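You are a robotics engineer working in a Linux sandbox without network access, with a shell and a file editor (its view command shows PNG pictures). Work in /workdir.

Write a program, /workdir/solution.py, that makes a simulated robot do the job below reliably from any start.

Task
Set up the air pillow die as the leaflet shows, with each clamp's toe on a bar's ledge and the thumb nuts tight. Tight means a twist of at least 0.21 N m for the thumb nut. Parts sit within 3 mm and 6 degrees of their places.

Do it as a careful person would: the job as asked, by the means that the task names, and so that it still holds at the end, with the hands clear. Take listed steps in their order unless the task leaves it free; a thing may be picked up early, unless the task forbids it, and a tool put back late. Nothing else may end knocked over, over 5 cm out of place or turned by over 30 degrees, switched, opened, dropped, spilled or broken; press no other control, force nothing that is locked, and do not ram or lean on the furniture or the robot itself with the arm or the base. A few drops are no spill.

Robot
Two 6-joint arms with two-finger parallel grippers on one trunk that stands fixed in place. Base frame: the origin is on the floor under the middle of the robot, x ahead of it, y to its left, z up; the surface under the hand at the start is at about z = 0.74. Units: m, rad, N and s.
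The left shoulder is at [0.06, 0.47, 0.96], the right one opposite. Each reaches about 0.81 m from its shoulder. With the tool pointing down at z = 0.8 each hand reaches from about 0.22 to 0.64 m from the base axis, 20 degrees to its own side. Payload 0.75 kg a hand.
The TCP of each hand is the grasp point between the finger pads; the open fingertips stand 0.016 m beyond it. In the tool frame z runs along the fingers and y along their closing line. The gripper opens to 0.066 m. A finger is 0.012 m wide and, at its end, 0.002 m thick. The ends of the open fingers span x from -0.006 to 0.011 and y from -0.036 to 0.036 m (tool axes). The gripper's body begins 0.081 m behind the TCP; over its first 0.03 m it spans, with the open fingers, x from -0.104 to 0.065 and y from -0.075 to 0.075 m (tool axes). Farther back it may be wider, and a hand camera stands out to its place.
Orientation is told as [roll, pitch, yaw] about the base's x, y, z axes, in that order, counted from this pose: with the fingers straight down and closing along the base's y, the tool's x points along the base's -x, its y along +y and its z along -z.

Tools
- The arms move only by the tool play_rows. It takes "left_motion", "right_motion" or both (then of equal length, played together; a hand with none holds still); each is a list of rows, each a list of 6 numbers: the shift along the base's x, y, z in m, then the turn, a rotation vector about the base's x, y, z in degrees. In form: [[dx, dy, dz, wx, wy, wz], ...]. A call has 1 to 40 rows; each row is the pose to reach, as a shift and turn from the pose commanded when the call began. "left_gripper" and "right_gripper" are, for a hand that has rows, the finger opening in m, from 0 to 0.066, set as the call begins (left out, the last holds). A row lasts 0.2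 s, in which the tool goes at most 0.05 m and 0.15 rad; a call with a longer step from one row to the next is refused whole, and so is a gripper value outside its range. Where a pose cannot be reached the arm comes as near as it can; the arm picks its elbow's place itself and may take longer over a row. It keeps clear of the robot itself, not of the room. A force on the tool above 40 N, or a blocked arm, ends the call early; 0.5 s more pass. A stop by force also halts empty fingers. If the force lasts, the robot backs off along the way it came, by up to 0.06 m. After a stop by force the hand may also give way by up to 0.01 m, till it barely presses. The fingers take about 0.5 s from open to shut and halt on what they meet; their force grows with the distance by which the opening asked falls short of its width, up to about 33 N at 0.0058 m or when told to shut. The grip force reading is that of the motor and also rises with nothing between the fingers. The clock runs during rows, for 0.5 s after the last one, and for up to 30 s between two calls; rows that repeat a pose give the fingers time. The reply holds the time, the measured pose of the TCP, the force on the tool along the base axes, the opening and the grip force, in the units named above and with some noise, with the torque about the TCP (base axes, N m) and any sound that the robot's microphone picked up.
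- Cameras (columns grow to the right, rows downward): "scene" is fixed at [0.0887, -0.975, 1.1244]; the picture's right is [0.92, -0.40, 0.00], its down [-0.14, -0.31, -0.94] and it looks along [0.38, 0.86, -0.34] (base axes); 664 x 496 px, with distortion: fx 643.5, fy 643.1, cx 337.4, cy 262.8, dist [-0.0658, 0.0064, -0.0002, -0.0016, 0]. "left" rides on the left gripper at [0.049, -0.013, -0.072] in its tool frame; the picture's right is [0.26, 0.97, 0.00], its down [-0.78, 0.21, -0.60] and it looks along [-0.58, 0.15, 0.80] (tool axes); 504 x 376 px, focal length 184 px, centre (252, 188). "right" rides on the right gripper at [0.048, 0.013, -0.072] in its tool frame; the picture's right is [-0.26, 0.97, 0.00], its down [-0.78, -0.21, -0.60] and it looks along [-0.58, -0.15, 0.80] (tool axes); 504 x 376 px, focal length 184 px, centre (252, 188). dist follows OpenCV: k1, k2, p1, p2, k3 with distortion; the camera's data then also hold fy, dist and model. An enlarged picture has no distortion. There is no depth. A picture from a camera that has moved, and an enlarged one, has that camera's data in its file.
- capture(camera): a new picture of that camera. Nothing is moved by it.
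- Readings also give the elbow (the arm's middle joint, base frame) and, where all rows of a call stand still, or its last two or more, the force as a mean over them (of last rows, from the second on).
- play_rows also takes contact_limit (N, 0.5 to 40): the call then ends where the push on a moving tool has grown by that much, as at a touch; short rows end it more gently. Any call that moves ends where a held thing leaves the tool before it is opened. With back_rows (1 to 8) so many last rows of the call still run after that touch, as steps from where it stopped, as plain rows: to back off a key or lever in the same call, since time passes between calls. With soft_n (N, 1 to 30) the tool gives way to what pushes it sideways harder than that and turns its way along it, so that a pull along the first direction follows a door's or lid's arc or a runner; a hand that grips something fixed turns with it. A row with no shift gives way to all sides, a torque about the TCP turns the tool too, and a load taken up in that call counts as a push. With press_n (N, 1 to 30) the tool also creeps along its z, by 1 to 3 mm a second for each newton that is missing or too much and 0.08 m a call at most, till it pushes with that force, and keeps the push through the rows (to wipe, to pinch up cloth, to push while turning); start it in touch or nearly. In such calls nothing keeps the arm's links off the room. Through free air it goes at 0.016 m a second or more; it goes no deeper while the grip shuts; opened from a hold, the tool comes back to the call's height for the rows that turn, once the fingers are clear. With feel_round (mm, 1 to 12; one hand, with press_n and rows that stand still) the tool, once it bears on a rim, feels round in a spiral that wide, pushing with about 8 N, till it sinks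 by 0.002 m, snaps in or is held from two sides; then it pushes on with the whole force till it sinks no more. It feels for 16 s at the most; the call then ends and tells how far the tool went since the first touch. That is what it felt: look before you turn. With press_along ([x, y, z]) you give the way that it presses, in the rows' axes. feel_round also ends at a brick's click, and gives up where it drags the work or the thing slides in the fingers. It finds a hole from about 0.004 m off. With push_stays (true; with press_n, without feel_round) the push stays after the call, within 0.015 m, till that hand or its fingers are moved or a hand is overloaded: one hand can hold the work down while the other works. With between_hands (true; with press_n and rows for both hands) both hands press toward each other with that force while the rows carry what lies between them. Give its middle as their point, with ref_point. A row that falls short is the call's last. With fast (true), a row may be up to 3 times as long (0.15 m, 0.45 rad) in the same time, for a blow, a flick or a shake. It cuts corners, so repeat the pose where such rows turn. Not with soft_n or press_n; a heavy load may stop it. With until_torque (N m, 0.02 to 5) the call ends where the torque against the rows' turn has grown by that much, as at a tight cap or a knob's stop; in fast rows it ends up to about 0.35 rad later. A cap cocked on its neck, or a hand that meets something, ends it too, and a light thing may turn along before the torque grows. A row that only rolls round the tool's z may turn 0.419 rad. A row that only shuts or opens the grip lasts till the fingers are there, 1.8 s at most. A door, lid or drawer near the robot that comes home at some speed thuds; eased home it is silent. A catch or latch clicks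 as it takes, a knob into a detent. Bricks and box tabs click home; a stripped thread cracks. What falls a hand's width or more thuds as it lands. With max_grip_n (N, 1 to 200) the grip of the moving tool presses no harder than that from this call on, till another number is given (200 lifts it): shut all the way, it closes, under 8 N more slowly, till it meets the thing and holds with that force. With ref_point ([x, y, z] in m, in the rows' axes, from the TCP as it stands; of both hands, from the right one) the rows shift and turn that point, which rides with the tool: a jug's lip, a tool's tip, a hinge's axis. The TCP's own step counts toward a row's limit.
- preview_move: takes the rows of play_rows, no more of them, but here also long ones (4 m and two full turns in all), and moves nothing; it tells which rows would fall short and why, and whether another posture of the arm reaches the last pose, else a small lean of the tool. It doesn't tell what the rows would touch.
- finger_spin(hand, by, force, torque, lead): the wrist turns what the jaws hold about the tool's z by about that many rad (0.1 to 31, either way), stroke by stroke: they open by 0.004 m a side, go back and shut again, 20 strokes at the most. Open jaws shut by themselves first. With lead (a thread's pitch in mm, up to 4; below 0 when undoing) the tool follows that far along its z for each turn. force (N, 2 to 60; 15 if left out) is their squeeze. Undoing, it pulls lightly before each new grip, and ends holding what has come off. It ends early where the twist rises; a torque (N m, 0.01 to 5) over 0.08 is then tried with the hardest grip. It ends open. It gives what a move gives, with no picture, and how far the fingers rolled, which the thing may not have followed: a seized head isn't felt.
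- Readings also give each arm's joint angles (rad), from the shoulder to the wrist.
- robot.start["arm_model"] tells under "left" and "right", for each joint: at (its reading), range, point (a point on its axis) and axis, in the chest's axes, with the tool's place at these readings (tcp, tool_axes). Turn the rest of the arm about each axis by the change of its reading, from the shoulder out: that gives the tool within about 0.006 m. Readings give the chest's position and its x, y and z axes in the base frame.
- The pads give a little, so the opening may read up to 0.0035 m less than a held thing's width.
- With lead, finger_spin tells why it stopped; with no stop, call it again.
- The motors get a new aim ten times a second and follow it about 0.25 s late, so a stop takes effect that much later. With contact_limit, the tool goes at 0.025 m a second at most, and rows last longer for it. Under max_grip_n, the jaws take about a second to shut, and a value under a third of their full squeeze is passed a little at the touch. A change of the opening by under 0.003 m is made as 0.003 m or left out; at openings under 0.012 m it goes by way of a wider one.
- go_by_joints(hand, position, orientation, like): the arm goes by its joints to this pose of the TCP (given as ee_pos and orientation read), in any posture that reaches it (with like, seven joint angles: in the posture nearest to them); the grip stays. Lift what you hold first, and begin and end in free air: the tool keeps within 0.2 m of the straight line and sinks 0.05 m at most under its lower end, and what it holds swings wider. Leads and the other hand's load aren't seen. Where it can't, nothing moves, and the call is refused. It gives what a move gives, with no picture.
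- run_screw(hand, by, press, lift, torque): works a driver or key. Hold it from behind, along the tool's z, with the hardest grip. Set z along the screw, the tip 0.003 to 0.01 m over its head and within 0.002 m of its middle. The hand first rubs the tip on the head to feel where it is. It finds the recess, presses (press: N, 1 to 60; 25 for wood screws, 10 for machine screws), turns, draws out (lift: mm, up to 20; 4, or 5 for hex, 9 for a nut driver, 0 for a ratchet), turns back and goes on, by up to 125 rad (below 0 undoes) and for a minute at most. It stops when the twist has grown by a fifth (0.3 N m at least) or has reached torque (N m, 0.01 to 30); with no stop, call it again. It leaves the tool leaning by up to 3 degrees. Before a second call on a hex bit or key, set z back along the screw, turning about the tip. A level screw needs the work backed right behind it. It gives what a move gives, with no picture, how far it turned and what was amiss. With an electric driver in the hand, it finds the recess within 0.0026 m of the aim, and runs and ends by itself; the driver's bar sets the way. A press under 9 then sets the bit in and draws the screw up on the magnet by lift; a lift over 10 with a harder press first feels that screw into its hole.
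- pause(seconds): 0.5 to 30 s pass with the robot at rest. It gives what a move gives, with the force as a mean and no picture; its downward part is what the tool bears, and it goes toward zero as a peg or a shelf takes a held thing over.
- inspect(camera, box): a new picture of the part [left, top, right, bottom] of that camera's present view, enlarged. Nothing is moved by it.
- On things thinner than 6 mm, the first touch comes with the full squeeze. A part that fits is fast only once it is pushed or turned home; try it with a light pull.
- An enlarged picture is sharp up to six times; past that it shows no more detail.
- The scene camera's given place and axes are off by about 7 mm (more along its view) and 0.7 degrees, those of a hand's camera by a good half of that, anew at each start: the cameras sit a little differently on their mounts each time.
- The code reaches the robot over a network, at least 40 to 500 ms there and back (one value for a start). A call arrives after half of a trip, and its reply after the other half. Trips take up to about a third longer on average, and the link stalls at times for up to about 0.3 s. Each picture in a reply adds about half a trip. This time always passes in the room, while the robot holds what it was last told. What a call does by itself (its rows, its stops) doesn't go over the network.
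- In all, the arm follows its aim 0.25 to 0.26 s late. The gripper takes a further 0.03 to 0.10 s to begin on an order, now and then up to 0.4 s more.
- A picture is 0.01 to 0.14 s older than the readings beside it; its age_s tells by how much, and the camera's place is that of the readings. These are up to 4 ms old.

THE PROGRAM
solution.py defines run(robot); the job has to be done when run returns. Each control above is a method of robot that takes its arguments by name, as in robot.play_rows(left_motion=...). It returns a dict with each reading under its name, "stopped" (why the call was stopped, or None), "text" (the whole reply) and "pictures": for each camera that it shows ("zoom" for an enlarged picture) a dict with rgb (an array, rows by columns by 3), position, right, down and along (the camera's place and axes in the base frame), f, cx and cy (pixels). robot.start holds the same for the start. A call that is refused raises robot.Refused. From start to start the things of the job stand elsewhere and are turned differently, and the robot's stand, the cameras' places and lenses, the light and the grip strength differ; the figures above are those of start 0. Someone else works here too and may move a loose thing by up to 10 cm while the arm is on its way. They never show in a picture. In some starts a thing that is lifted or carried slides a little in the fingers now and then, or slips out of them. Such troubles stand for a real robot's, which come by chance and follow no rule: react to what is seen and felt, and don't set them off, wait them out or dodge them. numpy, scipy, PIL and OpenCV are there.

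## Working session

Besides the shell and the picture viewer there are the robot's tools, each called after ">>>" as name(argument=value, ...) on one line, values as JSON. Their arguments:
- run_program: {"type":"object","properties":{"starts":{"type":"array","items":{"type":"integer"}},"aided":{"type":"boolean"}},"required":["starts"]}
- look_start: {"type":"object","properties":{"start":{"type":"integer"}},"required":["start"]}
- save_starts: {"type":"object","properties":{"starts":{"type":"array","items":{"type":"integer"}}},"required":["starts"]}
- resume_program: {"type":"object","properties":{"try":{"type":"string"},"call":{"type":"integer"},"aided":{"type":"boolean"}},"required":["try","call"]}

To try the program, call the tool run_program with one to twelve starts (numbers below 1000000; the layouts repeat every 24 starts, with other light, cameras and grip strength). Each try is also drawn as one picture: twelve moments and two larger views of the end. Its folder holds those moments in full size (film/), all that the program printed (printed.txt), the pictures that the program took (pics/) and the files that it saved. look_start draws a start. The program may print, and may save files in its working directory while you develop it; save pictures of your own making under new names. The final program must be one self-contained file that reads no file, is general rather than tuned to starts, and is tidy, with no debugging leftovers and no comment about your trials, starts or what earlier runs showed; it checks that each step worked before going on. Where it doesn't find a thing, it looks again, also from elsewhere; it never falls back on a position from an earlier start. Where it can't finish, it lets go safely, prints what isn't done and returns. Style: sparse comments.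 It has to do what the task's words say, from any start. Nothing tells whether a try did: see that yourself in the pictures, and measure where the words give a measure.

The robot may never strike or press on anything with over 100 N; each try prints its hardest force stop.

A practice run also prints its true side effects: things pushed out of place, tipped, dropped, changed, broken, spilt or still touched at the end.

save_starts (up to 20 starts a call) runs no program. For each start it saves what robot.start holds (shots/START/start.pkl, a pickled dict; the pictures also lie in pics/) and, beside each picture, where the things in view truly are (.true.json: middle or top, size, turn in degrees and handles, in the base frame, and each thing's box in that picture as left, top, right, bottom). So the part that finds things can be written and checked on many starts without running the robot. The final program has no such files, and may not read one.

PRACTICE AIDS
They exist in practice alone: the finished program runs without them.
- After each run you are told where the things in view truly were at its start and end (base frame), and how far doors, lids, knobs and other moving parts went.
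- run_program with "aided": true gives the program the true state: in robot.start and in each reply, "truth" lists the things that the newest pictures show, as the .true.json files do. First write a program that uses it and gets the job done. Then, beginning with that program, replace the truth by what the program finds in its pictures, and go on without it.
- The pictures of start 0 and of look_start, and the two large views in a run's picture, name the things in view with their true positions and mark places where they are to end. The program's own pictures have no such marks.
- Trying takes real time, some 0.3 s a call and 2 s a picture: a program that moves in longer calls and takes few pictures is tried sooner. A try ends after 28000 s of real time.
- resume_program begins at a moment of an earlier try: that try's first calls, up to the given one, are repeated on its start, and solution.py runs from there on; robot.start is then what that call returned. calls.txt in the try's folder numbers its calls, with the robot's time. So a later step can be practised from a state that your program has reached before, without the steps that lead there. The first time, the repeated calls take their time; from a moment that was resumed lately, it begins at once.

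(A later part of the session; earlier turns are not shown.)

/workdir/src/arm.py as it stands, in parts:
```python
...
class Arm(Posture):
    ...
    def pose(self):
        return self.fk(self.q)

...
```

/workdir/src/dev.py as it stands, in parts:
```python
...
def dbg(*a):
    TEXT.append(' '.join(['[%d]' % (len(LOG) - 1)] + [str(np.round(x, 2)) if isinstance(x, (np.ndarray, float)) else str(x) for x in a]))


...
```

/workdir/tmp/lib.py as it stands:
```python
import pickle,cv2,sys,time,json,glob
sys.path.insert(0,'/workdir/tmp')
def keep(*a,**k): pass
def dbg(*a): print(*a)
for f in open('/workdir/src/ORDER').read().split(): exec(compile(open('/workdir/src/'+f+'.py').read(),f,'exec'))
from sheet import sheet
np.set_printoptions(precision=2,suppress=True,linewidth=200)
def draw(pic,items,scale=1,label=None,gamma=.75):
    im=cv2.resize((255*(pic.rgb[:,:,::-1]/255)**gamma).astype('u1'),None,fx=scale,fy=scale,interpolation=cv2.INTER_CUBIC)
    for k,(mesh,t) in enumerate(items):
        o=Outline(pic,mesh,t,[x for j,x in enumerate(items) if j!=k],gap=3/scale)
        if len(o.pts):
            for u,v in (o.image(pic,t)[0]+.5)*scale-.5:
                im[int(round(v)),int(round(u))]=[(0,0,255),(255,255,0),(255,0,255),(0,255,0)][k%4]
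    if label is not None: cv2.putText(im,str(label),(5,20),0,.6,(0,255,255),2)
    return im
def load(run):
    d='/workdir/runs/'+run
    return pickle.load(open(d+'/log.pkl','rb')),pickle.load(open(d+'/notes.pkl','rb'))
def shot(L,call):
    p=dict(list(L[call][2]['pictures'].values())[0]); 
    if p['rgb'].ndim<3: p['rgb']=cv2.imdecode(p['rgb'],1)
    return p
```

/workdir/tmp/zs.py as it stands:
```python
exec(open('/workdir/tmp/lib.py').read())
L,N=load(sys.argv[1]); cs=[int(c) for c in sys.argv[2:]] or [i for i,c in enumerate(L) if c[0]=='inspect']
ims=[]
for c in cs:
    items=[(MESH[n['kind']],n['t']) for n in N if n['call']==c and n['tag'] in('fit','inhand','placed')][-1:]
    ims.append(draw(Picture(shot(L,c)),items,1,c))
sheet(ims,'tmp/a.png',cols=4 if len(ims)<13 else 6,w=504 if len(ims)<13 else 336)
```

>>> run_program(starts=[26,33,41,46,29,48,37,30,27,28,38,43])

```text
start 26: the program ran to its end; ended at 1398 s after 841 calls; force stops 21, the hardest at 70 N; side effects: none; picture: runs/025_start26/film.png
truly, at the start (base frame, m): corner electrode middle [0.351, 0.131, 0.756], turned 166.0 degrees; corner electrode middle [0.671, 0.248, 0.756], turned -144.0 degrees; corner electrode middle [0.606, 0.326, 0.756], turned 35.0 degrees; corner electrode middle [0.684, 0.369, 0.756], turned -63.0 degrees; long bar electrode middle [0.452, 0.412, 0.756], turned -91.0 degrees; toe clamp middle [0.337, -0.046, 0.745], turned 79.0 degrees; short bar electrode middle [0.545, 0.283, 0.756], turned 85.0 degrees; toe clamp middle [0.689, -0.298, 0.745], turned 90.0 degrees; long bar electrode middle [0.395, 0.213, 0.756], turned -163.0 degrees; toe clamp middle [0.415, -0.341, 0.745], turned -79.0 degrees; short bar electrode middle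 [0.345, 0.026, 0.756], turned -115.0 degrees; toe clamp middle [0.552, -0.455, 0.745], turned 78.0 degrees; valve ring electrode middle [0.383, -0.21, 0.753], turned -32.0 degrees; spot electrode middle [0.371, -0.129, 0.753], turned -179.0 degrees; spot electrode middle [0.576, -0.222, 0.753], turned -125.0 degrees; thumb nut middle [0.676, -0.393, 0.747], turned -101.0 degrees
truly, at the end (base frame, m): corner electrode middle [0.564, -0.087, 0.766], turned -107.0 degrees; corner electrode middle [0.469, 0.081, 0.766], turned 90.0 degrees; corner electrode middle [0.569, 0.083, 0.766], turned 6.0 degrees; corner electrode middle [0.469, -0.081, 0.766], turned -180.0 degrees; long bar electrode middle [0.579, -0.002, 0.763], turned -90.0 degrees; toe clamp middle [0.337, -0.046, 0.745], turned 79.0 degrees; short bar electrode middle [0.545, 0.283, 0.756], turned 85.0 degrees; toe clamp middle [0.689, -0.298, 0.745], turned 90.0 degrees; long bar electrode middle [0.434, 0.211, 0.749], turned -148.0 degrees; toe clamp middle [0.415, -0.341, 0.745], turned -79.0 degrees; short bar electrode middle [0.345, 0.026, 0.756], turned -115.0 degrees; toe clamp middle [0.552, -0.455, 0.745], turned 78.0 degrees; valve ring electrode middle [0.52, 0.039, 0.769], turned -99.0 degrees; spot electrode middle [0.52, -0.05, 0.769], turned 134.0 degrees; spot electrode middle [0.52, -0.013, 0.769], turned -121.0 degrees; thumb nut middle [0.676, -0.393, 0.747], turned -101.0 degrees
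Not done: corner electrodes, long bars, short bars, toe clamps, thumb nuts.
calls 842 real 1274 cpu 37

start 33: the program ran to its end; ended at 2280 s after 1483 calls; force stops 1, the hardest at 54 N; side effects: none; picture: runs/025_start33/film.png
truly, at the start (base frame, m): corner electrode middle [0.596, 0.466, 0.756], turned -177.0 degrees; corner electrode middle [0.734, 0.515, 0.756], turned 47.0 degrees; corner electrode middle [0.789, 0.367, 0.756], turned -14.0 degrees; corner electrode middle [0.625, 0.356, 0.756], turned 38.0 degrees; long bar electrode middle [0.716, 0.215, 0.756], turned -30.0 degrees; toe clamp middle [0.56, -0.408, 0.745], turned -32.0 degrees; short bar electrode middle [0.403, 0.427, 0.756], turned 170.0 degrees; toe clamp middle [0.475, -0.179, 0.745], turned -176.0 degrees; long bar electrode middle [0.5, 0.318, 0.756], turned 81.0 degrees; toe clamp middle [0.558, -0.132, 0.745], turned -17.0 degrees; short bar electrode middle [0.428, 0.34, 0.756], turned 172.0 degrees; toe clamp middle [0.486, -0.269, 0.745], turned -111.0 degrees; valve ring electrode middle [0.746, -0.314, 0.753], turned 143.0 degrees; spot electrode middle [0.383, -0.392, 0.753], turned 132.0 degrees; spot electrode middle [0.422, -0.136, 0.753], turned 168.0 degrees; thumb nut middle [0.385, -0.275, 0.747], turned 27.0 degrees
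truly, at the end (base frame, m): corner electrode middle [0.622, -0.031, 0.766], turned -88.0 degrees; corner electrode middle [0.519, 0.131, 0.766], turned 90.0 degrees; corner electrode middle [0.519, -0.031, 0.766], turned 180.0 degrees; corner electrode middle [0.621, 0.132, 0.766], turned 1.0 degrees; long bar electrode middle [0.507, 0.05, 0.766], turned 90.0 degrees; toe clamp middle [0.479, 0.05, 0.761], turned 90.0 degrees; short bar electrode middle [0.57, 0.143, 0.766], turned 0.0 degrees; toe clamp middle [0.663, 0.05, 0.761], turned -90.0 degrees; long bar electrode middle [0.633, 0.05, 0.766], turned -89.0 degrees; toe clamp middle [0.57, -0.072, 0.761], turned 180.0 degrees; short bar electrode middle [0.571, -0.043, 0.766], turned -180.0 degrees; toe clamp middle [0.571, 0.171, 0.761], turned 1.0 degrees; valve ring electrode middle [0.57, 0.09, 0.769], turned -89.0 degrees; spot electrode middle [0.57, 0.0, 0.769], turned 72.0 degrees; spot electrode middle [0.57, 0.038, 0.769], turned -144.0 degrees; thumb nut middle [0.672, 0.05, 0.773], turned -5.0 degrees
Not done: thumb nuts.
calls 1484 real 1938 cpu 104

start 41: the program ran to its end; ended at 1270 s after 910 calls; force stops 0; side effects: none; picture: runs/025_start41/film.png
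truly, at the start (base frame, m): corner electrode middle [0.594, 0.331, 0.756], turned -65.0 degrees; corner electrode middle [0.553, 0.414, 0.756], turned 111.0 degrees; corner electrode middle [0.685, 0.259, 0.756], turned 166.0 degrees; corner electrode middle [0.737, 0.341, 0.756], turned 94.0 degrees; long bar electrode middle [0.44, 0.262, 0.756], turned -45.0 degrees; toe clamp middle [0.395, -0.055, 0.745], turned -18.0 degrees; short bar electrode middle [0.42, 0.138, 0.756], turned 31.0 degrees; toe clamp middle [0.547, -0.438, 0.745], turned -40.0 degrees; long bar electrode middle [0.575, 0.209, 0.756], turned -10.0 degrees; toe clamp middle [0.469, -0.339, 0.745], turned -101.0 degrees; short bar electrode middle [0.501, 0.144, 0.756], turned -59.0 degrees; toe clamp middle [0.615, -0.509, 0.745], turned 86.0 degrees; valve ring electrode middle [0.4, -0.436, 0.753], turned 115.0 degrees; spot electrode middle [0.567, -0.254, 0.753], turned -66.0 degrees; spot electrode middle [0.402, -0.225, 0.753], turned 137.0 degrees; thumb nut middle [0.741, -0.461, 0.747], turned 145.0 degrees
truly, at the end (base frame, m): corner electrode middle [0.621, -0.132, 0.766], turned -92.0 degrees; corner electrode middle [0.623, 0.03, 0.766], turned -4.0 degrees; corner electrode middle [0.518, 0.031, 0.766], turned 91.0 degrees; corner electrode middle [0.519, -0.131, 0.766], turned 180.0 degrees; long bar electrode middle [0.633, -0.052, 0.766], turned -90.0 degrees; toe clamp middle [0.57, 0.072, 0.761], turned 1.0 degrees; short bar electrode middle [0.572, 0.042, 0.766], turned 0.0 degrees; toe clamp middle [0.662, -0.049, 0.761], turned -91.0 degrees; long bar electrode middle [0.507, -0.05, 0.766], turned 90.0 degrees; toe clamp middle [0.57, -0.172, 0.761],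 turned -180.0 degrees; short bar electrode middle [0.569, -0.143, 0.766], turned 180.0 degrees; toe clamp middle [0.479, -0.05, 0.761], turned 90.0 degrees; valve ring electrode middle [0.57, -0.011, 0.769], turned 59.0 degrees; spot electrode middle [0.57, -0.062, 0.769], turned -79.0 degrees; spot electrode middle [0.57, -0.1, 0.769], turned 88.0 degrees; thumb nut middle [0.741, -0.461, 0.747], turned 145.0 degrees
Not done: thumb nuts.
calls 911 real 1141 cpu 75

start 46: the program ran to its end; ended at 2835 s after 1662 calls; force stops 0; side effects: none; picture: runs/025_start46/film.png
truly, at the start (base frame, m): corner electrode middle [0.606, 0.363, 0.756], turned -77.0 degrees; corner electrode middle [0.647, 0.204, 0.756], turned 14.0 degrees; corner electrode middle [0.504, 0.143, 0.756], turned -41.0 degrees; corner electrode middle [0.504, 0.325, 0.756], turned -41.0 degrees; long bar electrode middle [0.684, 0.357, 0.756], turned 88.0 degrees; toe clamp middle [0.345, -0.089, 0.745], turned -35.0 degrees; short bar electrode middle [0.5, 0.219, 0.756], turned -32.0 degrees; toe clamp middle [0.386, -0.428, 0.745], turned -43.0 degrees; long bar electrode middle [0.395, 0.278, 0.756], turned -12.0 degrees; toe clamp middle [0.34, -0.319, 0.745], turned -22.0 degrees; short bar electrode middle [0.502, 0.428, 0.756], turned -174.0 degrees; toe clamp middle [0.405, -0.277, 0.745], turned 173.0 degrees; valve ring electrode middle [0.47, -0.309, 0.753], turned -38.0 degrees; spot electrode middle [0.634, -0.436, 0.753], turned 145.0 degrees; spot electrode middle [0.459, -0.227, 0.753], turned 126.0 degrees; thumb nut middle [0.619, -0.247, 0.747], turned 21.0 degrees
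truly, at the end (base frame, m): corner electrode middle [0.468, 0.03, 0.766], turned 92.0 degrees; corner electrode middle [0.468, -0.131, 0.766], turned 179.0 degrees; corner electrode middle [0.572, 0.031, 0.766], turned -1.0 degrees; corner electrode middle [0.572, -0.131, 0.766], turned -89.0 degrees; long bar electrode middle [0.583, -0.05, 0.766], turned -91.0 degrees; toe clamp middle [0.519, 0.072, 0.761], turned 0.0 degrees; short bar electrode middle [0.52, 0.042, 0.766], turned 0.0 degrees; toe clamp middle [0.52, -0.171, 0.761], turned -180.0 degrees; long bar electrode middle [0.457, -0.051, 0.766], turned 90.0 degrees; toe clamp middle [0.428, -0.05, 0.761], turned 90.0 degrees; short bar electrode middle [0.519, -0.143, 0.766], turned 180.0 degrees; toe clamp middle [0.612, -0.05, 0.761], turned -91.0 degrees; valve ring electrode middle [0.519, -0.01, 0.769], turned -67.0 degrees; spot electrode middle [0.52, -0.1, 0.769], turned -180.0 degrees; spot electrode middle [0.52, -0.062, 0.769], turned 97.0 degrees; thumb nut middle [0.418, -0.05, 0.773], turned 18.0 degrees
The die is set up and its nuts are tight.
calls 1663 real 2388 cpu 136

start 29: the program ran to its end; ended at 2684 s after 1458 calls; force stops 0; side effects: none; picture: runs/025_start29/film.png
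truly, at the start (base frame, m): corner electrode middle [0.52, 0.468, 0.756], turned 87.0 degrees; corner electrode middle [0.69, 0.098, 0.756], turned -96.0 degrees; corner electrode middle [0.617, 0.266, 0.756], turned -100.0 degrees; corner electrode middle [0.703, 0.2, 0.756], turned 108.0 degrees; long bar electrode middle [0.366, 0.238, 0.756], turned 94.0 degrees; toe clamp middle [0.74, -0.362, 0.745], turned -18.0 degrees; short bar electrode middle [0.588, 0.341, 0.756], turned -97.0 degrees; toe clamp middle [0.593, -0.334, 0.745], turned -14.0 degrees; long bar electrode middle [0.707, 0.378, 0.756], turned -96.0 degrees; toe clamp middle [0.372, 0.009, 0.745], turned 162.0 degrees; short bar electrode middle [0.349, 0.075, 0.756], turned -28.0 degrees; toe clamp middle [0.425, -0.157, 0.745], turned -157.0 degrees; valve ring electrode middle [0.368, -0.368, 0.753], turned 135.0 degrees; spot electrode middle [0.362, -0.14, 0.753], turned -9.0 degrees; spot electrode middle [0.368, -0.094, 0.753], turned -81.0 degrees; thumb nut middle [0.664, -0.135, 0.747], turned -118.0 degrees
truly, at the end (base frame, m): corner electrode middle [0.571, 0.131, 0.766], turned 1.0 degrees; corner electrode middle [0.469, 0.131, 0.766], turned 90.0 degrees; corner electrode middle [0.571, -0.031, 0.766], turned -90.0 degrees; corner electrode middle [0.468, -0.031, 0.766], turned 179.0 degrees; long bar electrode middle [0.583, 0.049, 0.766], turned -90.0 degrees; toe clamp middle [0.52, -0.072, 0.761], turned -180.0 degrees; short bar electrode middle [0.521, -0.043, 0.766], turned 180.0 degrees; long bar electrode middle [0.457, 0.05, 0.766], turned 90.0 degrees; toe clamp middle [0.428, 0.05, 0.761], turned 90.0 degrees; short bar electrode middle [0.52, 0.143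, 0.766], turned 0.0 degrees; toe clamp middle [0.611, 0.05, 0.761], turned -91.0 degrees; valve ring electrode middle [0.52, 0.09, 0.769], turned -160.0 degrees; spot electrode middle [0.52, -0.001, 0.769], turned -63.0 degrees; spot electrode middle [0.52, 0.038, 0.769], turned -75.0 degrees; thumb nut middle [0.52, -0.082, 0.773], turned -168.0 degrees; thumb nut middle [0.418, 0.05, 0.773], turned 174.0 degrees
The die is set up and its nuts are tight.
calls 1459 real 2258 cpu 116

start 48: the program ran to its end; ended at 3607 s after 2074 calls; force stops 1, the hardest at 50 N; side effects: none; picture: runs/025_start48/film.png
truly, at the start (base frame, m): corner electrode middle [0.307, 0.144, 0.756], turned 130.0 degrees; corner electrode middle [0.301, 0.034, 0.756], turned 100.0 degrees; corner electrode middle [0.631, -0.023, 0.756], turned -91.0 degrees; corner electrode middle [0.383, 0.334, 0.756], turned -70.0 degrees; long bar electrode middle [0.391, 0.216, 0.756], turned -111.0 degrees; toe clamp middle [0.626, -0.28, 0.745], turned 104.0 degrees; short bar electrode middle [0.554, 0.336, 0.756], turned -72.0 degrees; toe clamp middle [0.577, -0.438, 0.745], turned -138.0 degrees; long bar electrode middle [0.588, 0.22, 0.756], turned -108.0 degrees; toe clamp middle [0.409, -0.449, 0.745], turned 99.0 degrees; short bar electrode middle [0.295, -0.046, 0.756], turned -53.0 degrees; toe clamp middle [0.379, -0.258, 0.745], turned -139.0 degrees; valve ring electrode middle [0.486, -0.404, 0.753], turned 170.0 degrees; spot electrode middle [0.312, -0.228, 0.753], turned 162.0 degrees; spot electrode middle [0.555, -0.531, 0.753], turned -26.0 degrees; thumb nut middle [0.314, -0.305, 0.747], turned 72.0 degrees
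truly, at the end (base frame, m): corner electrode middle [0.419, 0.032, 0.766], turned 90.0 degrees; corner electrode middle [0.419, -0.131, 0.766], turned 180.0 degrees; corner electrode middle [0.521, 0.031, 0.766], turned 0.0 degrees; long bar electrode middle [0.533, -0.05, 0.766], turned -90.0 degrees; toe clamp middle [0.626, -0.28, 0.745], turned 104.0 degrees; short bar electrode middle [0.554, 0.336, 0.756], turned -72.0 degrees; toe clamp middle [0.577, -0.438, 0.745], turned -138.0 degrees; long bar electrode middle [0.416, -0.049, 0.765], turned 94.0 degrees; toe clamp middle [0.409, -0.449, 0.745], turned 99.0 degrees; short bar electrode middle [0.295, -0.046, 0.756], turned -53.0 degrees; toe clamp middle [0.379, -0.258, 0.745], turned -139.0 degrees; valve ring electrode middle [0.471, -0.01, 0.769], turned -105.0 degrees; spot electrode middle [0.47, -0.1, 0.769], turned 103.0 degrees; spot electrode middle [0.47, -0.062, 0.769], turned 23.0 degrees; thumb nut middle [0.314, -0.305, 0.747], turned 72.0 degrees; thumb nut middle [0.522, -0.334, 0.747], turned -65.0 degrees
    self.use(arm)
    ~~~~~~~~^^^^^
  File "solution.py", line 1132, in use
    self.travel(other, self.home(other))
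    ~~~~~~~~~~~^^^^^^^^^^^^^^^^^^^^^^^^^
  File "solution.py", line 1155, in travel
    arm.follow([q for a, b in zip(stops, stops[1:]) for q in arm.arc(a, b)], **options)
    ~~~~~~~~~~^^^^^^^^^^^^^^^^^^^^^^^^^^^^^^^^^^^^^^^^^^^^^^^^^^^^^^^^^^^^^^^^^^^^^^^^^
  File "solution.py", line 647, in follow
    self.send(aims + [aims[-1], q - sag], **options)
    ~~~~~~~~~^^^^^^^^^^^^^^^^^^^^^^^^^^^^^^^^^^^^^^^
  File "solution.py", line 620, in send
    self.note(self.robot.play_rows(**{self.hand + "_motion": rows.tolist()}, **options))
              ~~~~~~~~~~~~~~~~~~~~^^^^^^^^^^^^^^^^^^^^^^^^^^^^^^^^^^^^^^^^^^^^^^^^^^^^^
  File "solution.py", line 1868, in call
    if r.get('time_s', 0) > CAP: raise TimeoutError
                                 ^^^^^^^^^^^^^^^^^^
TimeoutError

calls 2075 real 2687 cpu 226

start 37: the program ran to its end; ended at 3606 s after 2151 calls; force stops 1, the hardest at 40 N; side effects: none; picture: runs/025_start37/film.png
truly, at the start (base frame, m): corner electrode middle [0.644, 0.427, 0.756], turned 53.0 degrees; corner electrode middle [0.689, 0.213, 0.756], turned 116.0 degrees; corner electrode middle [0.461, 0.45, 0.756], turned -146.0 degrees; corner electrode middle [0.662, 0.349, 0.756], turned -139.0 degrees; long bar electrode middle [0.381, 0.338, 0.756], turned 111.0 degrees; toe clamp middle [0.344, -0.178, 0.745], turned 21.0 degrees; short bar electrode middle [0.576, 0.35, 0.756], turned -143.0 degrees; toe clamp middle [0.5, -0.381, 0.745], turned -23.0 degrees; long bar electrode middle [0.484, 0.269, 0.756], turned -89.0 degrees; toe clamp middle [0.398, -0.364, 0.745], turned 85.0 degrees; short bar electrode middle [0.363, 0.182, 0.756], turned -105.0 degrees; toe clamp middle [0.674, -0.226, 0.745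], turned 134.0 degrees; valve ring electrode middle [0.489, -0.223, 0.753], turned -180.0 degrees; spot electrode middle [0.352, -0.119, 0.753], turned 104.0 degrees; spot electrode middle [0.713, -0.34, 0.753], turned 5.0 degrees; thumb nut middle [0.665, -0.314, 0.747], turned -63.0 degrees
truly, at the end (base frame, m): corner electrode middle [0.572, 0.081, 0.766], turned -1.0 degrees; corner electrode middle [0.475, -0.086, 0.766], turned -165.0 degrees; corner electrode middle [0.563, -0.087, 0.766], turned -107.0 degrees; corner electrode middle [0.469, 0.081, 0.766], turned 90.0 degrees; long bar electrode middle [0.42, 0.256, 0.756], turned -108.0 degrees; toe clamp middle [0.344, -0.178, 0.745], turned 21.0 degrees; short bar electrode middle [0.576, 0.35, 0.756], turned -143.0 degrees; toe clamp middle [0.5, -0.381, 0.745], turned -23.0 degrees; long bar electrode middle [0.578, -0.007, 0.764], turned -90.0 degrees; toe clamp middle [0.398, -0.364, 0.745], turned 85.0 degrees; short bar electrode middle [0.363, 0.182, 0.756], turned -105.0 degrees; toe clamp middle [0.674, -0.226, 0.745], turned 134.0 degrees; valve ring electrode middle [0.52, 0.039, 0.769], turned -104.0 degrees; spot electrode middle [0.52, -0.012, 0.769], turned 152.0 degrees; spot electrode middle [0.519, -0.05, 0.769], turned 23.0 degrees; thumb nut middle [0.665, -0.314, 0.747], turned -63.0 degrees
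arm.q).max(1))], opening=0.066)
    ~~~~~~~~~~~^^^^^^^^^^^^^^^^^^^^^^^^^^^^^^^^^^^^^^^^^^^^^^^^^^^^^^^^^^^^^^^^^^^^^^^^^^^^^^^^^^^^^^^^^^^^^^^^^^^^^^^^^^^^^^
  File "solution.py", line 1155, in travel
    arm.follow([q for a, b in zip(stops, stops[1:]) for q in arm.arc(a, b)], **options)
    ~~~~~~~~~~^^^^^^^^^^^^^^^^^^^^^^^^^^^^^^^^^^^^^^^^^^^^^^^^^^^^^^^^^^^^^^^^^^^^^^^^^
  File "solution.py", line 647, in follow
    self.send(aims + [aims[-1], q - sag], **options)
    ~~~~~~~~~^^^^^^^^^^^^^^^^^^^^^^^^^^^^^^^^^^^^^^^
  File "solution.py", line 620, in send
    self.note(self.robot.play_rows(**{self.hand + "_motion": rows.tolist()}, **options))
              ~~~~~~~~~~~~~~~~~~~~^^^^^^^^^^^^^^^^^^^^^^^^^^^^^^^^^^^^^^^^^^^^^^^^^^^^^
  File "solution.py", line 1868, in call
    if r.get('time_s', 0) > CAP: raise TimeoutError
                                 ^^^^^^^^^^^^^^^^^^
TimeoutError

calls 2152 real 2934 cpu 143

start 30: the program ran to its end; ended at 2124 s after 1421 calls; force stops 0; side effects: none; picture: runs/025_start30/film.png
truly, at the start (base frame, m): corner electrode middle [0.619, 0.373, 0.756], turned -113.0 degrees; corner electrode middle [0.726, 0.487, 0.756], turned 151.0 degrees; corner electrode middle [0.712, 0.392, 0.756], turned -46.0 degrees; corner electrode middle [0.451, 0.343, 0.756], turned 18.0 degrees; long bar electrode middle [0.408, 0.52, 0.756], turned -16.0 degrees; toe clamp middle [0.363, -0.29, 0.745], turned 85.0 degrees; short bar electrode middle [0.535, 0.51, 0.756], turned 54.0 degrees; toe clamp middle [0.457, -0.132, 0.745], turned 63.0 degrees; long bar electrode middle [0.377, 0.442, 0.756], turned 171.0 degrees; toe clamp middle [0.479, -0.287, 0.745], turned 34.0 degrees; short bar electrode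 middle [0.685, 0.287, 0.756], turned -27.0 degrees; toe clamp middle [0.537, -0.172, 0.745], turned 129.0 degrees; valve ring electrode middle [0.591, -0.279, 0.753], turned 29.0 degrees; spot electrode middle [0.421, -0.188, 0.753], turned 70.0 degrees; spot electrode middle [0.372, -0.065, 0.753], turned 143.0 degrees; thumb nut middle [0.34, -0.237, 0.747], turned 96.0 degrees
truly, at the end (base frame, m): corner electrode middle [0.572, 0.019, 0.766], turned -90.0 degrees; corner electrode middle [0.469, 0.018, 0.766], turned -179.0 degrees; corner electrode middle [0.468, 0.181, 0.766], turned 91.0 degrees; corner electrode middle [0.571, 0.182, 0.766], turned 1.0 degrees; long bar electrode middle [0.457, 0.099, 0.766], turned 90.0 degrees; toe clamp middle [0.612, 0.1, 0.761], turned -90.0 degrees; short bar electrode middle [0.52, 0.193, 0.766], turned 0.0 degrees; toe clamp middle [0.428, 0.1, 0.761], turned 90.0 degrees; long bar electrode middle [0.584, 0.099, 0.766], turned -90.0 degrees; toe clamp middle [0.52, 0.222, 0.761], turned 0.0 degrees; short bar electrode middle [0.521, 0.006, 0.766], turned -180.0 degrees; toe clamp middle [0.52, -0.022, 0.761], turned 180.0 degrees; valve ring electrode middle [0.52, 0.14, 0.769], turned 96.0 degrees; spot electrode middle [0.52, 0.049, 0.769], turned 9.0 degrees; spot electrode middle [0.52, 0.088, 0.769], turned 158.0 degrees; thumb nut middle [0.622, 0.1, 0.773], turned 27.0 degrees
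The die is set up and its nuts are tight.
calls 1422 real 1891 cpu 120

start 27: the program ran to its end; ended at 2542 s after 1535 calls; force stops 1, the hardest at 40 N; side effects: none; picture: runs/025_start27/film.png
truly, at the start (base frame, m): corner electrode middle [0.697, 0.234, 0.756], turned -84.0 degrees; corner electrode middle [0.668, 0.148, 0.756], turned 137.0 degrees; corner electrode middle [0.587, 0.199, 0.756], turned 75.0 degrees; corner electrode middle [0.578, 0.377, 0.756], turned 73.0 degrees; long bar electrode middle [0.36, 0.182, 0.756], turned -37.0 degrees; toe clamp middle [0.433, -0.231, 0.745], turned -118.0 degrees; short bar electrode middle [0.412, 0.386, 0.756], turned -164.0 degrees; toe clamp middle [0.337, -0.181, 0.745], turned 172.0 degrees; long bar electrode middle [0.469, 0.184, 0.756], turned -106.0 degrees; toe clamp middle [0.741, -0.325, 0.745], turned 134.0 degrees; short bar electrode middle [0.626, 0.268, 0.756], turned -151.0 degrees; toe clamp middle [0.501, -0.255, 0.745], turned -6.0 degrees; valve ring electrode middle [0.513, -0.329, 0.753], turned -81.0 degrees; spot electrode middle [0.335, -0.341, 0.753], turned -72.0 degrees; spot electrode middle [0.577, -0.247, 0.753], turned -133.0 degrees; thumb nut middle [0.468, -0.445, 0.747], turned -67.0 degrees
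truly, at the end (base frame, m): corner electrode middle [0.469, 0.031, 0.766], turned 90.0 degrees; corner electrode middle [0.468, -0.13, 0.766], turned 177.0 degrees; corner electrode middle [0.572, -0.13, 0.766], turned -87.0 degrees; corner electrode middle [0.571, 0.031, 0.766], turned 0.0 degrees; long bar electrode middle [0.583, -0.049, 0.766], turned -90.0 degrees; toe clamp middle [0.428, -0.049, 0.761], turned 90.0 degrees; short bar electrode middle [0.521, 0.042, 0.766], turned 0.0 degrees; toe clamp middle [0.52, 0.071, 0.761], turned 0.0 degrees; long bar electrode middle [0.456, -0.049, 0.766], turned 90.0 degrees; toe clamp middle [0.52, -0.172, 0.761], turned 180.0 degrees; short bar electrode middle [0.52, -0.143, 0.766], turned -180.0 degrees; toe clamp middle [0.611, -0.05, 0.761], turned -90.0 degrees; valve ring electrode middle [0.52, -0.01, 0.769], turned -7.0 degrees; spot electrode middle [0.52, -0.1, 0.769], turned 19.0 degrees; spot electrode middle [0.52, -0.062, 0.769], turned -116.0 degrees; thumb nut middle [0.52, 0.082, 0.773], turned -46.0 degrees
The die is set up and its nuts are tight.
calls 1536 real 2179 cpu 125

start 28: the program ran to its end; ended at 2092 s after 1188 calls; force stops 0; side effects: none; picture: runs/025_start28/film.png
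truly, at the start (base frame, m): corner electrode middle [0.454, 0.237, 0.756], turned -90.0 degrees; corner electrode middle [0.61, 0.018, 0.756], turned -4.0 degrees; corner electrode middle [0.673, 0.158, 0.756], turned 118.0 degrees; corner electrode middle [0.392, 0.253, 0.756], turned 98.0 degrees; long bar electrode middle [0.254, 0.096, 0.756], turned -82.0 degrees; toe clamp middle [0.479, -0.312, 0.745], turned -110.0 degrees; short bar electrode middle [0.34, 0.158, 0.756], turned -63.0 degrees; toe clamp middle [0.423, -0.537, 0.745], turned -20.0 degrees; long bar electrode middle [0.536, 0.174, 0.756], turned -92.0 degrees; toe clamp middle [0.288, -0.312, 0.745], turned -111.0 degrees; short bar electrode middle [0.407, 0.137, 0.756], turned -139.0 degrees; toe clamp middle [0.266, -0.47, 0.745], turned 118.0 degrees; valve ring electrode middle [0.597, -0.209, 0.753], turned -21.0 degrees; spot electrode middle [0.25, -0.075, 0.753], turned 106.0 degrees; spot electrode middle [0.42, -0.435, 0.753], turned -53.0 degrees; thumb nut middle [0.551, -0.287, 0.747], turned -77.0 degrees
truly, at the end (base frame, m): corner electrode middle [0.471, -0.182, 0.766], turned -90.0 degrees; corner electrode middle [0.368, -0.019, 0.766], turned 91.0 degrees; corner electrode middle [0.369, -0.181, 0.766], turned 180.0 degrees; corner electrode middle [0.471, -0.019, 0.766], turned 0.0 degrees; long bar electrode middle [0.484, -0.1, 0.766], turned -90.0 degrees; toe clamp middle [0.328, -0.1, 0.761], turned 90.0 degrees; short bar electrode middle [0.421, -0.008, 0.766], turned 0.0 degrees; toe clamp middle [0.512, -0.1, 0.761], turned -90.0 degrees; long bar electrode middle [0.358, -0.1, 0.766], turned 90.0 degrees; toe clamp middle [0.42, -0.222, 0.761],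 turned 180.0 degrees; short bar electrode middle [0.42, -0.193, 0.766], turned 180.0 degrees; toe clamp middle [0.42, 0.022, 0.761], turned 0.0 degrees; valve ring electrode middle [0.42, -0.061, 0.769], turned 6.0 degrees; spot electrode middle [0.42, -0.15, 0.769], turned 100.0 degrees; spot electrode middle [0.42, -0.112, 0.769], turned -11.0 degrees; thumb nut middle [0.42, 0.032, 0.773], turned -150.0 degrees
The die is set up and its nuts are tight.
calls 1189 real 1919 cpu 119

start 38: the program ran to its end; ended at 3602 s after 2356 calls; force stops 0; side effects: none; picture: runs/025_start38/film.png
truly, at the start (base frame, m): corner electrode middle [0.658, 0.122, 0.756], turned 17.0 degrees; corner electrode middle [0.287, -0.084, 0.756], turned 122.0 degrees; corner electrode middle [0.483, 0.331, 0.756], turned 8.0 degrees; corner electrode middle [0.543, 0.119, 0.756], turned 174.0 degrees; long bar electrode middle [0.296, 0.129, 0.756], turned 64.0 degrees; toe clamp middle [0.296, -0.202, 0.745], turned 46.0 degrees; short bar electrode middle [0.494, 0.242, 0.756], turned 178.0 degrees; toe clamp middle [0.719, -0.333, 0.745], turned 180.0 degrees; long bar electrode middle [0.356, 0.314, 0.756], turned 76.0 degrees; toe clamp middle [0.409, -0.55, 0.745], turned 178.0 degrees; short bar electrode middle [0.47, 0.151, 0.756], turned 140.0 degrees; toe clamp middle [0.475, -0.569, 0.745], turned -24.0 degrees; valve ring electrode middle [0.407, -0.324, 0.753], turned 125.0 degrees; spot electrode middle [0.527, -0.335, 0.753], turned -177.0 degrees; spot electrode middle [0.339, -0.331, 0.753], turned 130.0 degrees; thumb nut middle [0.608, -0.621, 0.747], turned 151.0 degrees
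truly, at the end (base frame, m): corner electrode middle [0.521, -0.019, 0.766], turned 0.0 degrees; corner electrode middle [0.521, -0.181, 0.766], turned -90.0 degrees; corner electrode middle [0.419, -0.02, 0.766], turned 91.0 degrees; corner electrode middle [0.513, 0.083, 0.748], turned 84.0 degrees; long bar electrode middle [0.296, 0.129, 0.756], turned 64.0 degrees; toe clamp middle [0.296, -0.202, 0.745], turned 46.0 degrees; short bar electrode middle [0.494, 0.242, 0.756], turned 178.0 degrees; toe clamp middle [0.719, -0.333, 0.745], turned 180.0 degrees; long bar electrode middle [0.356, 0.314, 0.756], turned 76.0 degrees; toe clamp middle [0.409, -0.55, 0.745], turned 178.0 degrees; short bar electrode middle [0.47, 0.151, 0.756], turned 140.0 degrees; toe clamp middle [0.475, -0.569, 0.745], turned -24.0 degrees; valve ring electrode middle [0.47, -0.06, 0.769], turned 106.0 degrees; spot electrode middle [0.47, -0.113, 0.769], turned -153.0 degrees; spot electrode middle [0.47, -0.15, 0.769], turned 154.0 degrees; thumb nut middle [0.608, -0.621, 0.747], turned 151.0 degrees
arm.q).max(1))], opening=0.066)
    ~~~~~~~~~~~^^^^^^^^^^^^^^^^^^^^^^^^^^^^^^^^^^^^^^^^^^^^^^^^^^^^^^^^^^^^^^^^^^^^^^^^^^^^^^^^^^^^^^^^^^^^^^^^^^^^^^^^^^^^^^
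  File "solution.py", line 1155, in travel
    arm.follow([q for a, b in zip(stops, stops[1:]) for q in arm.arc(a, b)], **options)
    ~~~~~~~~~~^^^^^^^^^^^^^^^^^^^^^^^^^^^^^^^^^^^^^^^^^^^^^^^^^^^^^^^^^^^^^^^^^^^^^^^^^
  File "solution.py", line 647, in follow
    self.send(aims + [aims[-1], q - sag], **options)
    ~~~~~~~~~^^^^^^^^^^^^^^^^^^^^^^^^^^^^^^^^^^^^^^^
  File "solution.py", line 620, in send
    self.note(self.robot.play_rows(**{self.hand + "_motion": rows.tolist()}, **options))
              ~~~~~~~~~~~~~~~~~~~~^^^^^^^^^^^^^^^^^^^^^^^^^^^^^^^^^^^^^^^^^^^^^^^^^^^^^
  File "solution.py", line 1868, in call
    if r.get('time_s', 0) > CAP: raise TimeoutError
                                 ^^^^^^^^^^^^^^^^^^
TimeoutError

calls 2357 real 2806 cpu 275

start 43: the program ran to its end; ended at 1951 s after 1128 calls; force stops 2, the hardest at 40 N; side effects: none; picture: runs/025_start43/film.png
truly, at the start (base frame, m): corner electrode middle [0.353, 0.255, 0.756], turned -137.0 degrees; corner electrode middle [0.511, 0.383, 0.756], turned -35.0 degrees; corner electrode middle [0.457, 0.293, 0.756], turned 175.0 degrees; corner electrode middle [0.63, 0.432, 0.756], turned 107.0 degrees; long bar electrode middle [0.263, 0.178, 0.756], turned -90.0 degrees; toe clamp middle [0.644, -0.287, 0.745], turned -131.0 degrees; short bar electrode middle [0.567, 0.29, 0.756], turned -171.0 degrees; toe clamp middle [0.618, -0.114, 0.745], turned 175.0 degrees; long bar electrode middle [0.249, 0.038, 0.756], turned -77.0 degrees; toe clamp middle [0.474, -0.213, 0.745], turned -67.0 degrees; short bar electrode middle [0.325, 0.436, 0.756], turned 59.0 degrees; toe clamp middle [0.518, -0.289, 0.745], turned 35.0 degrees; valve ring electrode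 middle [0.392, -0.164, 0.753], turned 178.0 degrees; spot electrode middle [0.438, -0.354, 0.753], turned 93.0 degrees; spot electrode middle [0.24, -0.06, 0.753], turned 10.0 degrees; thumb nut middle [0.581, -0.381, 0.747], turned 162.0 degrees
truly, at the end (base frame, m): corner electrode middle [0.471, -0.031, 0.766], turned -90.0 degrees; corner electrode middle [0.471, 0.132, 0.766], turned 0.0 degrees; corner electrode middle [0.369, 0.131, 0.766], turned 90.0 degrees; corner electrode middle [0.368, -0.031, 0.766], turned 179.0 degrees; long bar electrode middle [0.483, 0.051, 0.766], turned -90.0 degrees; toe clamp middle [0.328, 0.049, 0.761], turned 90.0 degrees; short bar electrode middle [0.419, -0.043, 0.766], turned -180.0 degrees; toe clamp middle [0.42, -0.072, 0.761], turned 180.0 degrees; long bar electrode middle [0.357, 0.049, 0.766], turned 90.0 degrees; toe clamp middle [0.512, 0.05, 0.761], turned -91.0 degrees; short bar electrode middle [0.42, 0.143, 0.766], turned 0.0 degrees; toe clamp middle [0.419, 0.171, 0.761], turned 0.0 degrees; valve ring electrode middle [0.42, 0.09, 0.769], turned 136.0 degrees; spot electrode middle [0.42, 0.038, 0.769], turned 58.0 degrees; spot electrode middle [0.42, 0.0, 0.769], turned -103.0 degrees; thumb nut middle [0.42, -0.082, 0.773], turned -121.0 degrees
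The die is set up and its nuts are tight.
calls 1129 real 1781 cpu 144
```

```bash
cd /workdir; cat > tmp/ev.sh <<'E'
#!/bin/bash
# ev.sh RUN FROM TO : events between calls
awk -v a=$2 -v b=$3 '{c=substr($1,2)+0; if (c>=a && c<=b) print}' /workdir/runs/$1/dbg.txt | sed 's/np.float64//; s/stopped in row/row/; s/the force on the tool passed its limit at 40 N.*/40N/; s/; the commanded pose.*//; s/  */ /g' | cut -c1-${4:-170}
E
chmod +x tmp/ev.sh; grep -n "MOVE long" runs/025_start26/dbg.txt | head -3 | cut -c1-120; tmp/ev.sh 025_start26 300 470 | head -90
```

```text
166:[263] MOVE long ('left', True, np.float64(11.8), 43, 0.02, 0) [-66.59 412.18   0.13] [60.  0. -6.] 397.2
184:[302] MOVE long ('left', True, np.float64(12.0), 43, 0.02, 0) [-125.08  214.21    0.19] [60.  0. -6.] 454.4
[302] placed 0.21 0.29 203 [ -0.03 -0.22 -0.21 -14.62 24.25 -5.71] [ 0.13 -4.02 9.78 -61.31 -216.22 -5.62] 0.99
[302] MOVE long ('left', True, (12.0), 43, 0.02, 0) [-125.08 214.21 0.19] [60. 0. -6.] 454.4
[305] seen 0.67 326 0.82 [ 1.47 0.38 -0. -1.24 -3.76 1.7 ]
[306] settle 0 [ 1.05 0.32 1.77 -1.86 -1.66 -1.54]
[307] seen 0.69 236 0.81 [ 0.21 -0.27 -0.26 -1.76 -0.72 0.13]
[308] settle 0 [ 0.7 -0.14 0.74 -3.83 0.21 -0.27]
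[309] closed 11.5
[311] inhand 0.75 0.76 152 [-0.14 -0.03 0.28 0.38 2.12 -4.29] [-0.2 0.01 0.39 -0.84 1.71 -5.03] 11.5
[311] PUT True 9.5 [ 0.69 0. 1.31 0. -209.44 0. ]
[314] inhand 0.7 0.69 152 [ 0.03 0.03 0.02 -0.42 -2.14 -0.01] [ 0.03 0.04 0.01 -0.3 -1.94 0.08] 11.5
[314] gap 0.59 -0.3
[319] haul 1 -0.74 12.8 479.5
[320] settle 3 [-0.27 0.21 -1.36 -1.07 -4.06 1.21]
[321] down 0 30.69 [ 0.5 -0.13 18.06 0.61 -1.38 2.76]
[330] settle 7 [ 2.85 -1.33 6.23 -10.76 -12.99 5.31]
[331] down 0 6.0 [ 6.28 -3.59 15.95 -23.43 -26.41 -1.52]
[332] down 0 6.0 [ 6.71 -3.68 15.59 -26.15 -30.42 4.25]
[338] identify None None None 1.15
[339] inhand 0.71 0.71 130 [ 0.38 0.48 -0.05 13.02 -6.42 8.42] [ 0.33 0.51 0.05 11.42 -7.6 7.67] 11.5
[347] settle 7 [ 3.94 0.42 5.64 -10.16 -10.42 2.49]
[348] down 1 6.0 [ 6.79 -2.12 15.32 -24.49 -25.82 3.44]
[349] down 1 6.0 [ 6.48 -2.22 15.15 -23.06 -29.51 1.79]
[357] settle 7 [ 2.53 0.5 4.78 -4.21 -7.66 6.43]
[358] down 2 6.0 [ 6.21 -2.87 14.23 -20.46 -23.36 3.39]
[359] down 2 6.0 [ 4.69 -3.12 14.12 -26.11 -23.46 3.29]
[371] settle 7 [ 4.18 2.22 4.46 -9.8 -8.5 6.9 ]
[372] down 3 6.0 [ 7.31 -1.57 13.75 -22.06 -23.44 1.65]
[373] down 3 6.0 [ 7.15 -1.75 13.44 -24.38 -25.81 3.18]
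[382] settle 7 [ 3.15 1.42 2.65 -3.2 -2.08 8.69]
[383] down 4 6.0 [ 5.76 -2.01 12.16 -21.46 -20.15 4.99]
[384] down 4 6.0 [ 5.05 -2. 12.17 -19.07 -25.18 -0.26]
[394] settle 7 [ 1.65 0.73 3.29 -4.49 -3.36 5.02]
[395] down 5 6.0 [ 3.98 -2.71 12.31 -17.45 -24.02 2.64]
[396] down 5 6.0 [ 4.75 -3.25 12.28 -17.34 -23.7 -3.84]
[407] settle 7 [ 3.68 2.06 3.02 -2.48 -5.6 7.81]
[408] down 6 6.0 [ 4.97 -3.22 12.49 -14.74 -21.36 -0.98]
[409] down 6 6.0 [ 4.85 -3.18 12.49 -22.79 -23.82 0.78]
[420] settle 7 [-6.2 -8.26 4.01 -9.96 7.5 -9.37]
[421] UPSET row 6 (left hand): 40N
[424] haul 2 -1.97 12.86 630.5
[427] haul 2 0.24 12.86 638.8
[431] haul 3 -0.89 12.85 649.5
[435] haul 3 1.52 12.85 662.4
[439] haul 3 1.55 12.84 676.5
[444] haul 4 -0.18 12.82 691.9
[447] haul 2 1.6 12.81 701.3
[453] haul 3 1.01 12.74 715.1
[457] haul 3 1.78 12.75 727.1
[460] inhand 0.29 0.66 162 [ 0.95 0.93 0.58 -26.34 0.28 9.23] [ -0.3 1.14 3.4 19.18 7.15 -12.5 ] 11.5
[460] PUT True 10.51 [ 0.51 0. 0.98 0. -157.08 0. ]
[466] haul 5 1.52 12.75 748.7
[470] haul 3 0.73 12.74 759.5
```

```bash
cd /workdir; tmp/ev.sh 025_start26 263 302; echo; grep "MOVE long" runs/025_start37/dbg.txt | head -3 | cut -c1-120; c=$(grep "MOVE long" runs/025_start37/dbg.txt | head -1 | sed 's/^\[\([0-9]*\)\].*/\1/'); tmp/ev.sh 025_start37 $c $((c+45)) | grep -v seen; for s in 33 41 46 29 27; do echo == $s; sed -n '/MOVE long/,/MOVE short/p' runs/025_start$s/dbg.txt | grep "MOVE\|PUT\|down\|placed\|gap\|UPS" | sed 's/np.float64//;s/  */ /g' | cut -c1-150 | head -12; done
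```

```text
[263] placed 0.8 0.8 221 [ 0.04 -0.22 -0.13 -0.16 -2.88 -1.16] [ 0.04 -0.21 -0.15 -0.14 -3.04 -1.16] 0.92
[263] MOVE long ('left', True, (11.8), 43, 0.02, 0) [-66.59 412.18 0.13] [60. 0. -6.] 397.2
[266] seen 0.84 323 0.84 [-0.13 0.36 -0.02 -2.12 -1.55 -0.88]
[267] settle 0 [-0.77 0.65 0.16 -1.41 0.47 4.68]
[268] seen 0.65 236 0.71 [ 0.15 -0.77 -0.43 -3.09 -0.6 1.12]
[269] settle 0 [-0.29 0.19 0.82 2.4 -1.58 0.5 ]
[270] closed 11.5
[272] inhand 0.69 0.69 152 [-0.04 0.08 0.19 -0.45 1.27 -2.13] [-0.08 0.11 0.27 -1.51 0.49 -2.86] 11.5
[272] PUT True 9.61 [ 0.69 0. 1.31 0. -209.44 0. ]
[275] inhand 0.74 0.74 153 [-0.15 0.1 0.15 -1.15 -0.89 -2.4 ] [-0.19 0.12 0.27 -2.87 -2.3 -3.31] 11.5
[275] gap 0.59 -0.3
[282] haul 2 0.92 12.8 427.4
[285] haul 1 1.77 12.83 431.6
[287] settle 6 [-0.75 0.49 -2.78 3.29 -0.36 -2.45]
[288] down 0 30.69 [ 0.61 -1.82 24.71 -2.64 -8.06 -1.81]
[295] settle 5 [ 0.37 -0.73 1.71 -0.77 -5.93 -1.73]
[296] down 0 6.0 [ 1.77 -1.2 2.66 -4.55 -4.69 3.16]
[297] down 0 6.0 [ 1.81 -2.1 2.2 -8.91 -10.06 -1.82]
[302] placed 0.21 0.29 203 [ -0.03 -0.22 -0.21 -14.62 24.25 -5.71] [ 0.13 -4.02 9.78 -61.31 -216.22 -5.62] 0.99
[302] MOVE long ('left', True, (12.0), 43, 0.02, 0) [-125.08 214.21 0.19] [60. 0. -6.] 454.4

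[326] MOVE long ('left', True, np.float64(10.3), 43, 0.02, 0) [-36.7  269.34   0.13] [60.  0. -6.] 426.0
[378] MOVE long ('left', True, np.float64(10.3), -40, 0.03, 0) [-139.74  337.02   -0.36] [60.  0. -6.] 507.6
[639] MOVE long ('left', True, np.float64(11.3), 43, 0.02, 0) [-86. 256.   0.] [60.  0. -6.] 959.0
[326] placed 0.63 0.6 290 [ 0.21 0.11 0.21 -1.4 -1.74 -1.76] [ 0.17 -0.56 1.28 -3.99 3.16 -33.42] 0.84
[326] MOVE long ('left', True, (10.3), 43, 0.02, 0) [-36.7 269.34 0.13] [60. 0. -6.] 426.0
[332] settle 1 [ 1.31 -0. 0.2 1.64 -3.97 2.98]
[335] settle 1 [-0.5 0.29 -0.88 1.46 5.15 0.34]
[336] closed 11.8
[338] inhand 0.59 0.59 165 [ 0.18 0.25 0.06 1.99 -7.42 1.15] [ 0.19 0.26 0.04 2.53 -7.42 1.3 ] 11.8
[338] PUT True 8.34 [ 0.69 0. 1.31 0. -209.44 0. ]
[341] inhand 0.63 0.65 165 [-0.22 0.07 0.1 -0.21 0.11 -3.85] [-0.25 0.09 0.16 -1.03 -0.19 -4.45] 11.8
[341] gap 0.86 0.31
[347] haul 4 0.84 12.69 461.9
[353] haul 5 1.6 12.67 477.3
[354] settle 1 [ 0.03 0.15 -0.19 -0.57 -0.81 0.76]
[355] down 0 30.69 [ 2.01 -0.1 19.93 0.69 -7.75 0.23]
[359] haul 2 1.28 12.69 487.2
[364] settle 4 [ 0.75 0.29 0.64 2.87 -1.18 3.28]
[365] down 0 6.0 [ 1.97 -1.63 2.52 -8.65 -7.52 -2.56]
[366] down 0 6.0 [ 2.03 -1.8 2.35 -9.34 -11. -1.38]
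[371] placed 0.3 0.31 225 [ 1.03 -0.22 0.48 -3.68 6.51 -9.13] [-1.04 2.19 4.03 37.7 33.7 7.73] 0.99
== 33
[323] MOVE long ('left', True, (13.8), 43, 0.02, 0) [-70.02 267.45 0.04] [60. 0. -6.] 503.1
[334] PUT True 11.49 [ 0.88 0. 1.66 0. -261.8 0. ]
[337] gap 0.44 1.1
[344] down 0 30.34 [ 0.65 0.29 19.8 2.33 -3.38 4.23]
[358] down 0 6.0 [ 0.72 -0.84 0.1 -1.23 -3.84 -1.22]
[363] placed 0.75 0.73 183 [ 0.22 1.24 0.13 2.85 -0.25 11.35] [ 0.22 1.34 0.26 2.59 -1.8 11.58] 0.56
[363] MOVE long ('left', False, (8.6), -40, 0.03, 0) [145.94 165.28 -0.09] [-60. 0. -6.] 565.3
[412] PUT False 3.12 [-174.82 177.03 -16. ]
[443] MOVE long ('left', True, (1.7), -31, -0.01, 0) [-172. 176. 0.] [-60. 0. -6.] 747.9
[452] PUT True 0.66 [0. 0. 0. 0. 0. 0.]
[455] gap 0.14 0.46
[464] down 0 32.0 [-0.66 0.87 18.92 2.74 2.55 -2.89]
== 41
[311] MOVE long ('left', False, (15.9), 10, 0.0, 0) [-129.85 311.38 -0.32] [60. 0. -6.] 434.9
[323] PUT False 15.69 [-175. 96. -16.]
[330] MOVE long ('right', True, (14.0), 40, -0.02, 0) [-172. 96. 0.] [60. 0. -6.] 462.6
[340] PUT True 12.22 [ 0.88 0. 1.66 0. -261.8 0. ]
[356] PUT True 12.77 [ 0.88 0. 1.66 0. -261.8 0. ]
[361] gap 1.43 -0.52
[369] down 0 30.34 [-1.62 0.59 16.48 -3.27 7.13 0.96]
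[377] down 0 6.0 [ 0.49 -0.31 -0.08 6.82 1.02 -2.78]
[382] placed 0.76 0.87 196 [ 0.39 -0.2 0.29 -3.36 -2.07 -4.63] [ 0.29 -2.06 0.5 -0.28 -2.03 -3.58] 0.59
[382] MOVE long ('left', False, (4.5), 10, 0.0, 0) [ 4.74 258.52 -0.45] [-60. 0. -6.] 539.4
[417] PUT False 3.91 [-169.18 94.97 -16. ]
[422] PUT False 3.91 [-169.18 94.97 -16. ]
== 46
[520] MOVE long ('left', False, (13.8), 31, 0.0, 42) [163.26 407.15 -0.2 ] [60. 0. -6.] 864.5
[553] PUT False 8.41 [-175. 160. -16.]
[578] MOVE long ('right', True, (6.7), 43, -0.02, 0) [-172. 160. 0.] [60. 0. -6.] 982.4
[589] PUT True 4.41 [ 0.51 0. 0.98 0. -157.08 0. ]
[592] gap 0.12 1.36
[599] down 0 31.02 [-0. -0.47 17.84 -4.03 1.17 -2.42]
[601] down 0 6.0 [-0.05 0.76 0.04 2.77 -5.07 -3.81]
[606] placed 0.62 0.7 186 [ -0.56 -1.49 0.56 -2.8 11.36 -12.1 ] [ -0.37 -1.22 1.25 -8.2 -3.75 -11.7 ] 0.57
[697] MOVE long ('left', False, (2.5), 0, 0.0, 0) [-124.76 329.22 0.01] [-60. 0. -6.] 1182.2
[707] PUT False 2.37 [-169. 80. -16.]
[714] MOVE long ('right', True, (0.8), 18, 0.0, 0) [-172. 80. 0.] [-60. 0. -6.] 1212.6
[724] PUT True 0.33 [0. 0. 0. 0. 0. 0.]
== 29
[337] MOVE long ('left', True, (6.5), 43, 0.02, 0) [-154.53 188.05 0.15] [60. 0. -6.] 593.5
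[346] PUT True 4.32 [ 0.51 0. 0.98 0. -157.08 0. ]
[349] gap 1.01 0.42
[356] down 0 31.02 [-0.42 0.14 16.79 3.37 1.57 -0.28]
[364] down 0 6.0 [ 0.06 -1.21 0.3 -1.76 -0.01 1.06]
[369] placed 0.76 0.77 193 [ 0.32 -0.02 0.42 9.61 5.89 3.84] [ 0.18 0.72 1.06 11.23 2.5 4.15] 0.58
[369] MOVE long ('left', True, (9.3), 43, -0.03, -60) [186.85 328.37 -0.62] [-60. 0. -6.] 653.2
[422] PUT False 2.25 [-88.3 241.93 -16. ]
[443] MOVE long ('left', True, (0.7), 18, 0.0, 0) [-86. 240. 0.] [-60. 0. -6.] 834.1
[453] PUT True 0.29 [0. 0. 0. 0. 0. 0.]
[456] gap 0.58 0.49
[461] down 0 32.0 [-1.36 0.65 17.9 2.34 7.35 0.01]
== 27
[305] MOVE long ('left', False, (8.3), 0, 0.0, 0) [-160.24 231.54 -0.02] [60. 0. -6.] 472.3
[315] PUT False 8.24 [-175. 144. -16.]
[322] MOVE long ('right', True, (6.9), 40, -0.02, 0) [-172. 144. 0.] [60. 0. -6.] 499.0
[332] PUT True 4.86 [ 0.51 0. 0.98 0. -157.08 0. ]
[335] gap 0.48 1.2
[341] down 0 31.02 [ 0.03 -0.85 18.02 -1.6 -1.08 2.24]
[343] down 0 6.0 [ 0.12 1.31 -0.23 5.18 -2.03 2.14]
[348] placed 0.79 0.84 199 [ 1.05 0.05 0.47 -4.23 -29.53 0.84] [ 0.89 -0.21 1.19 0.15 -31.78 2.21] 0.63
[402] MOVE long ('left', False, (2.5), 0, 0.0, 0) [-50.77 234.29 -0.37] [-60. 0. -6.] 634.1
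[412] PUT False 2.24 [-169. 80. -16.]
[420] MOVE long ('right', True, (0.8), 18, 0.0, 0) [-172. 80. 0.] [-60. 0. -6.] 665.8
[433] PUT True 0.37 [0. 0. 0. 0. 0. 0.]
```

```bash
cd /workdir; python tmp/zs.py 025_start26 $(grep "inhand\|placed" runs/025_start26/dbg.txt | awk '{c=substr($1,2)+0; if (c>=263 && c<=340) printf "%d ", c}')
```

```text
(no output)
```

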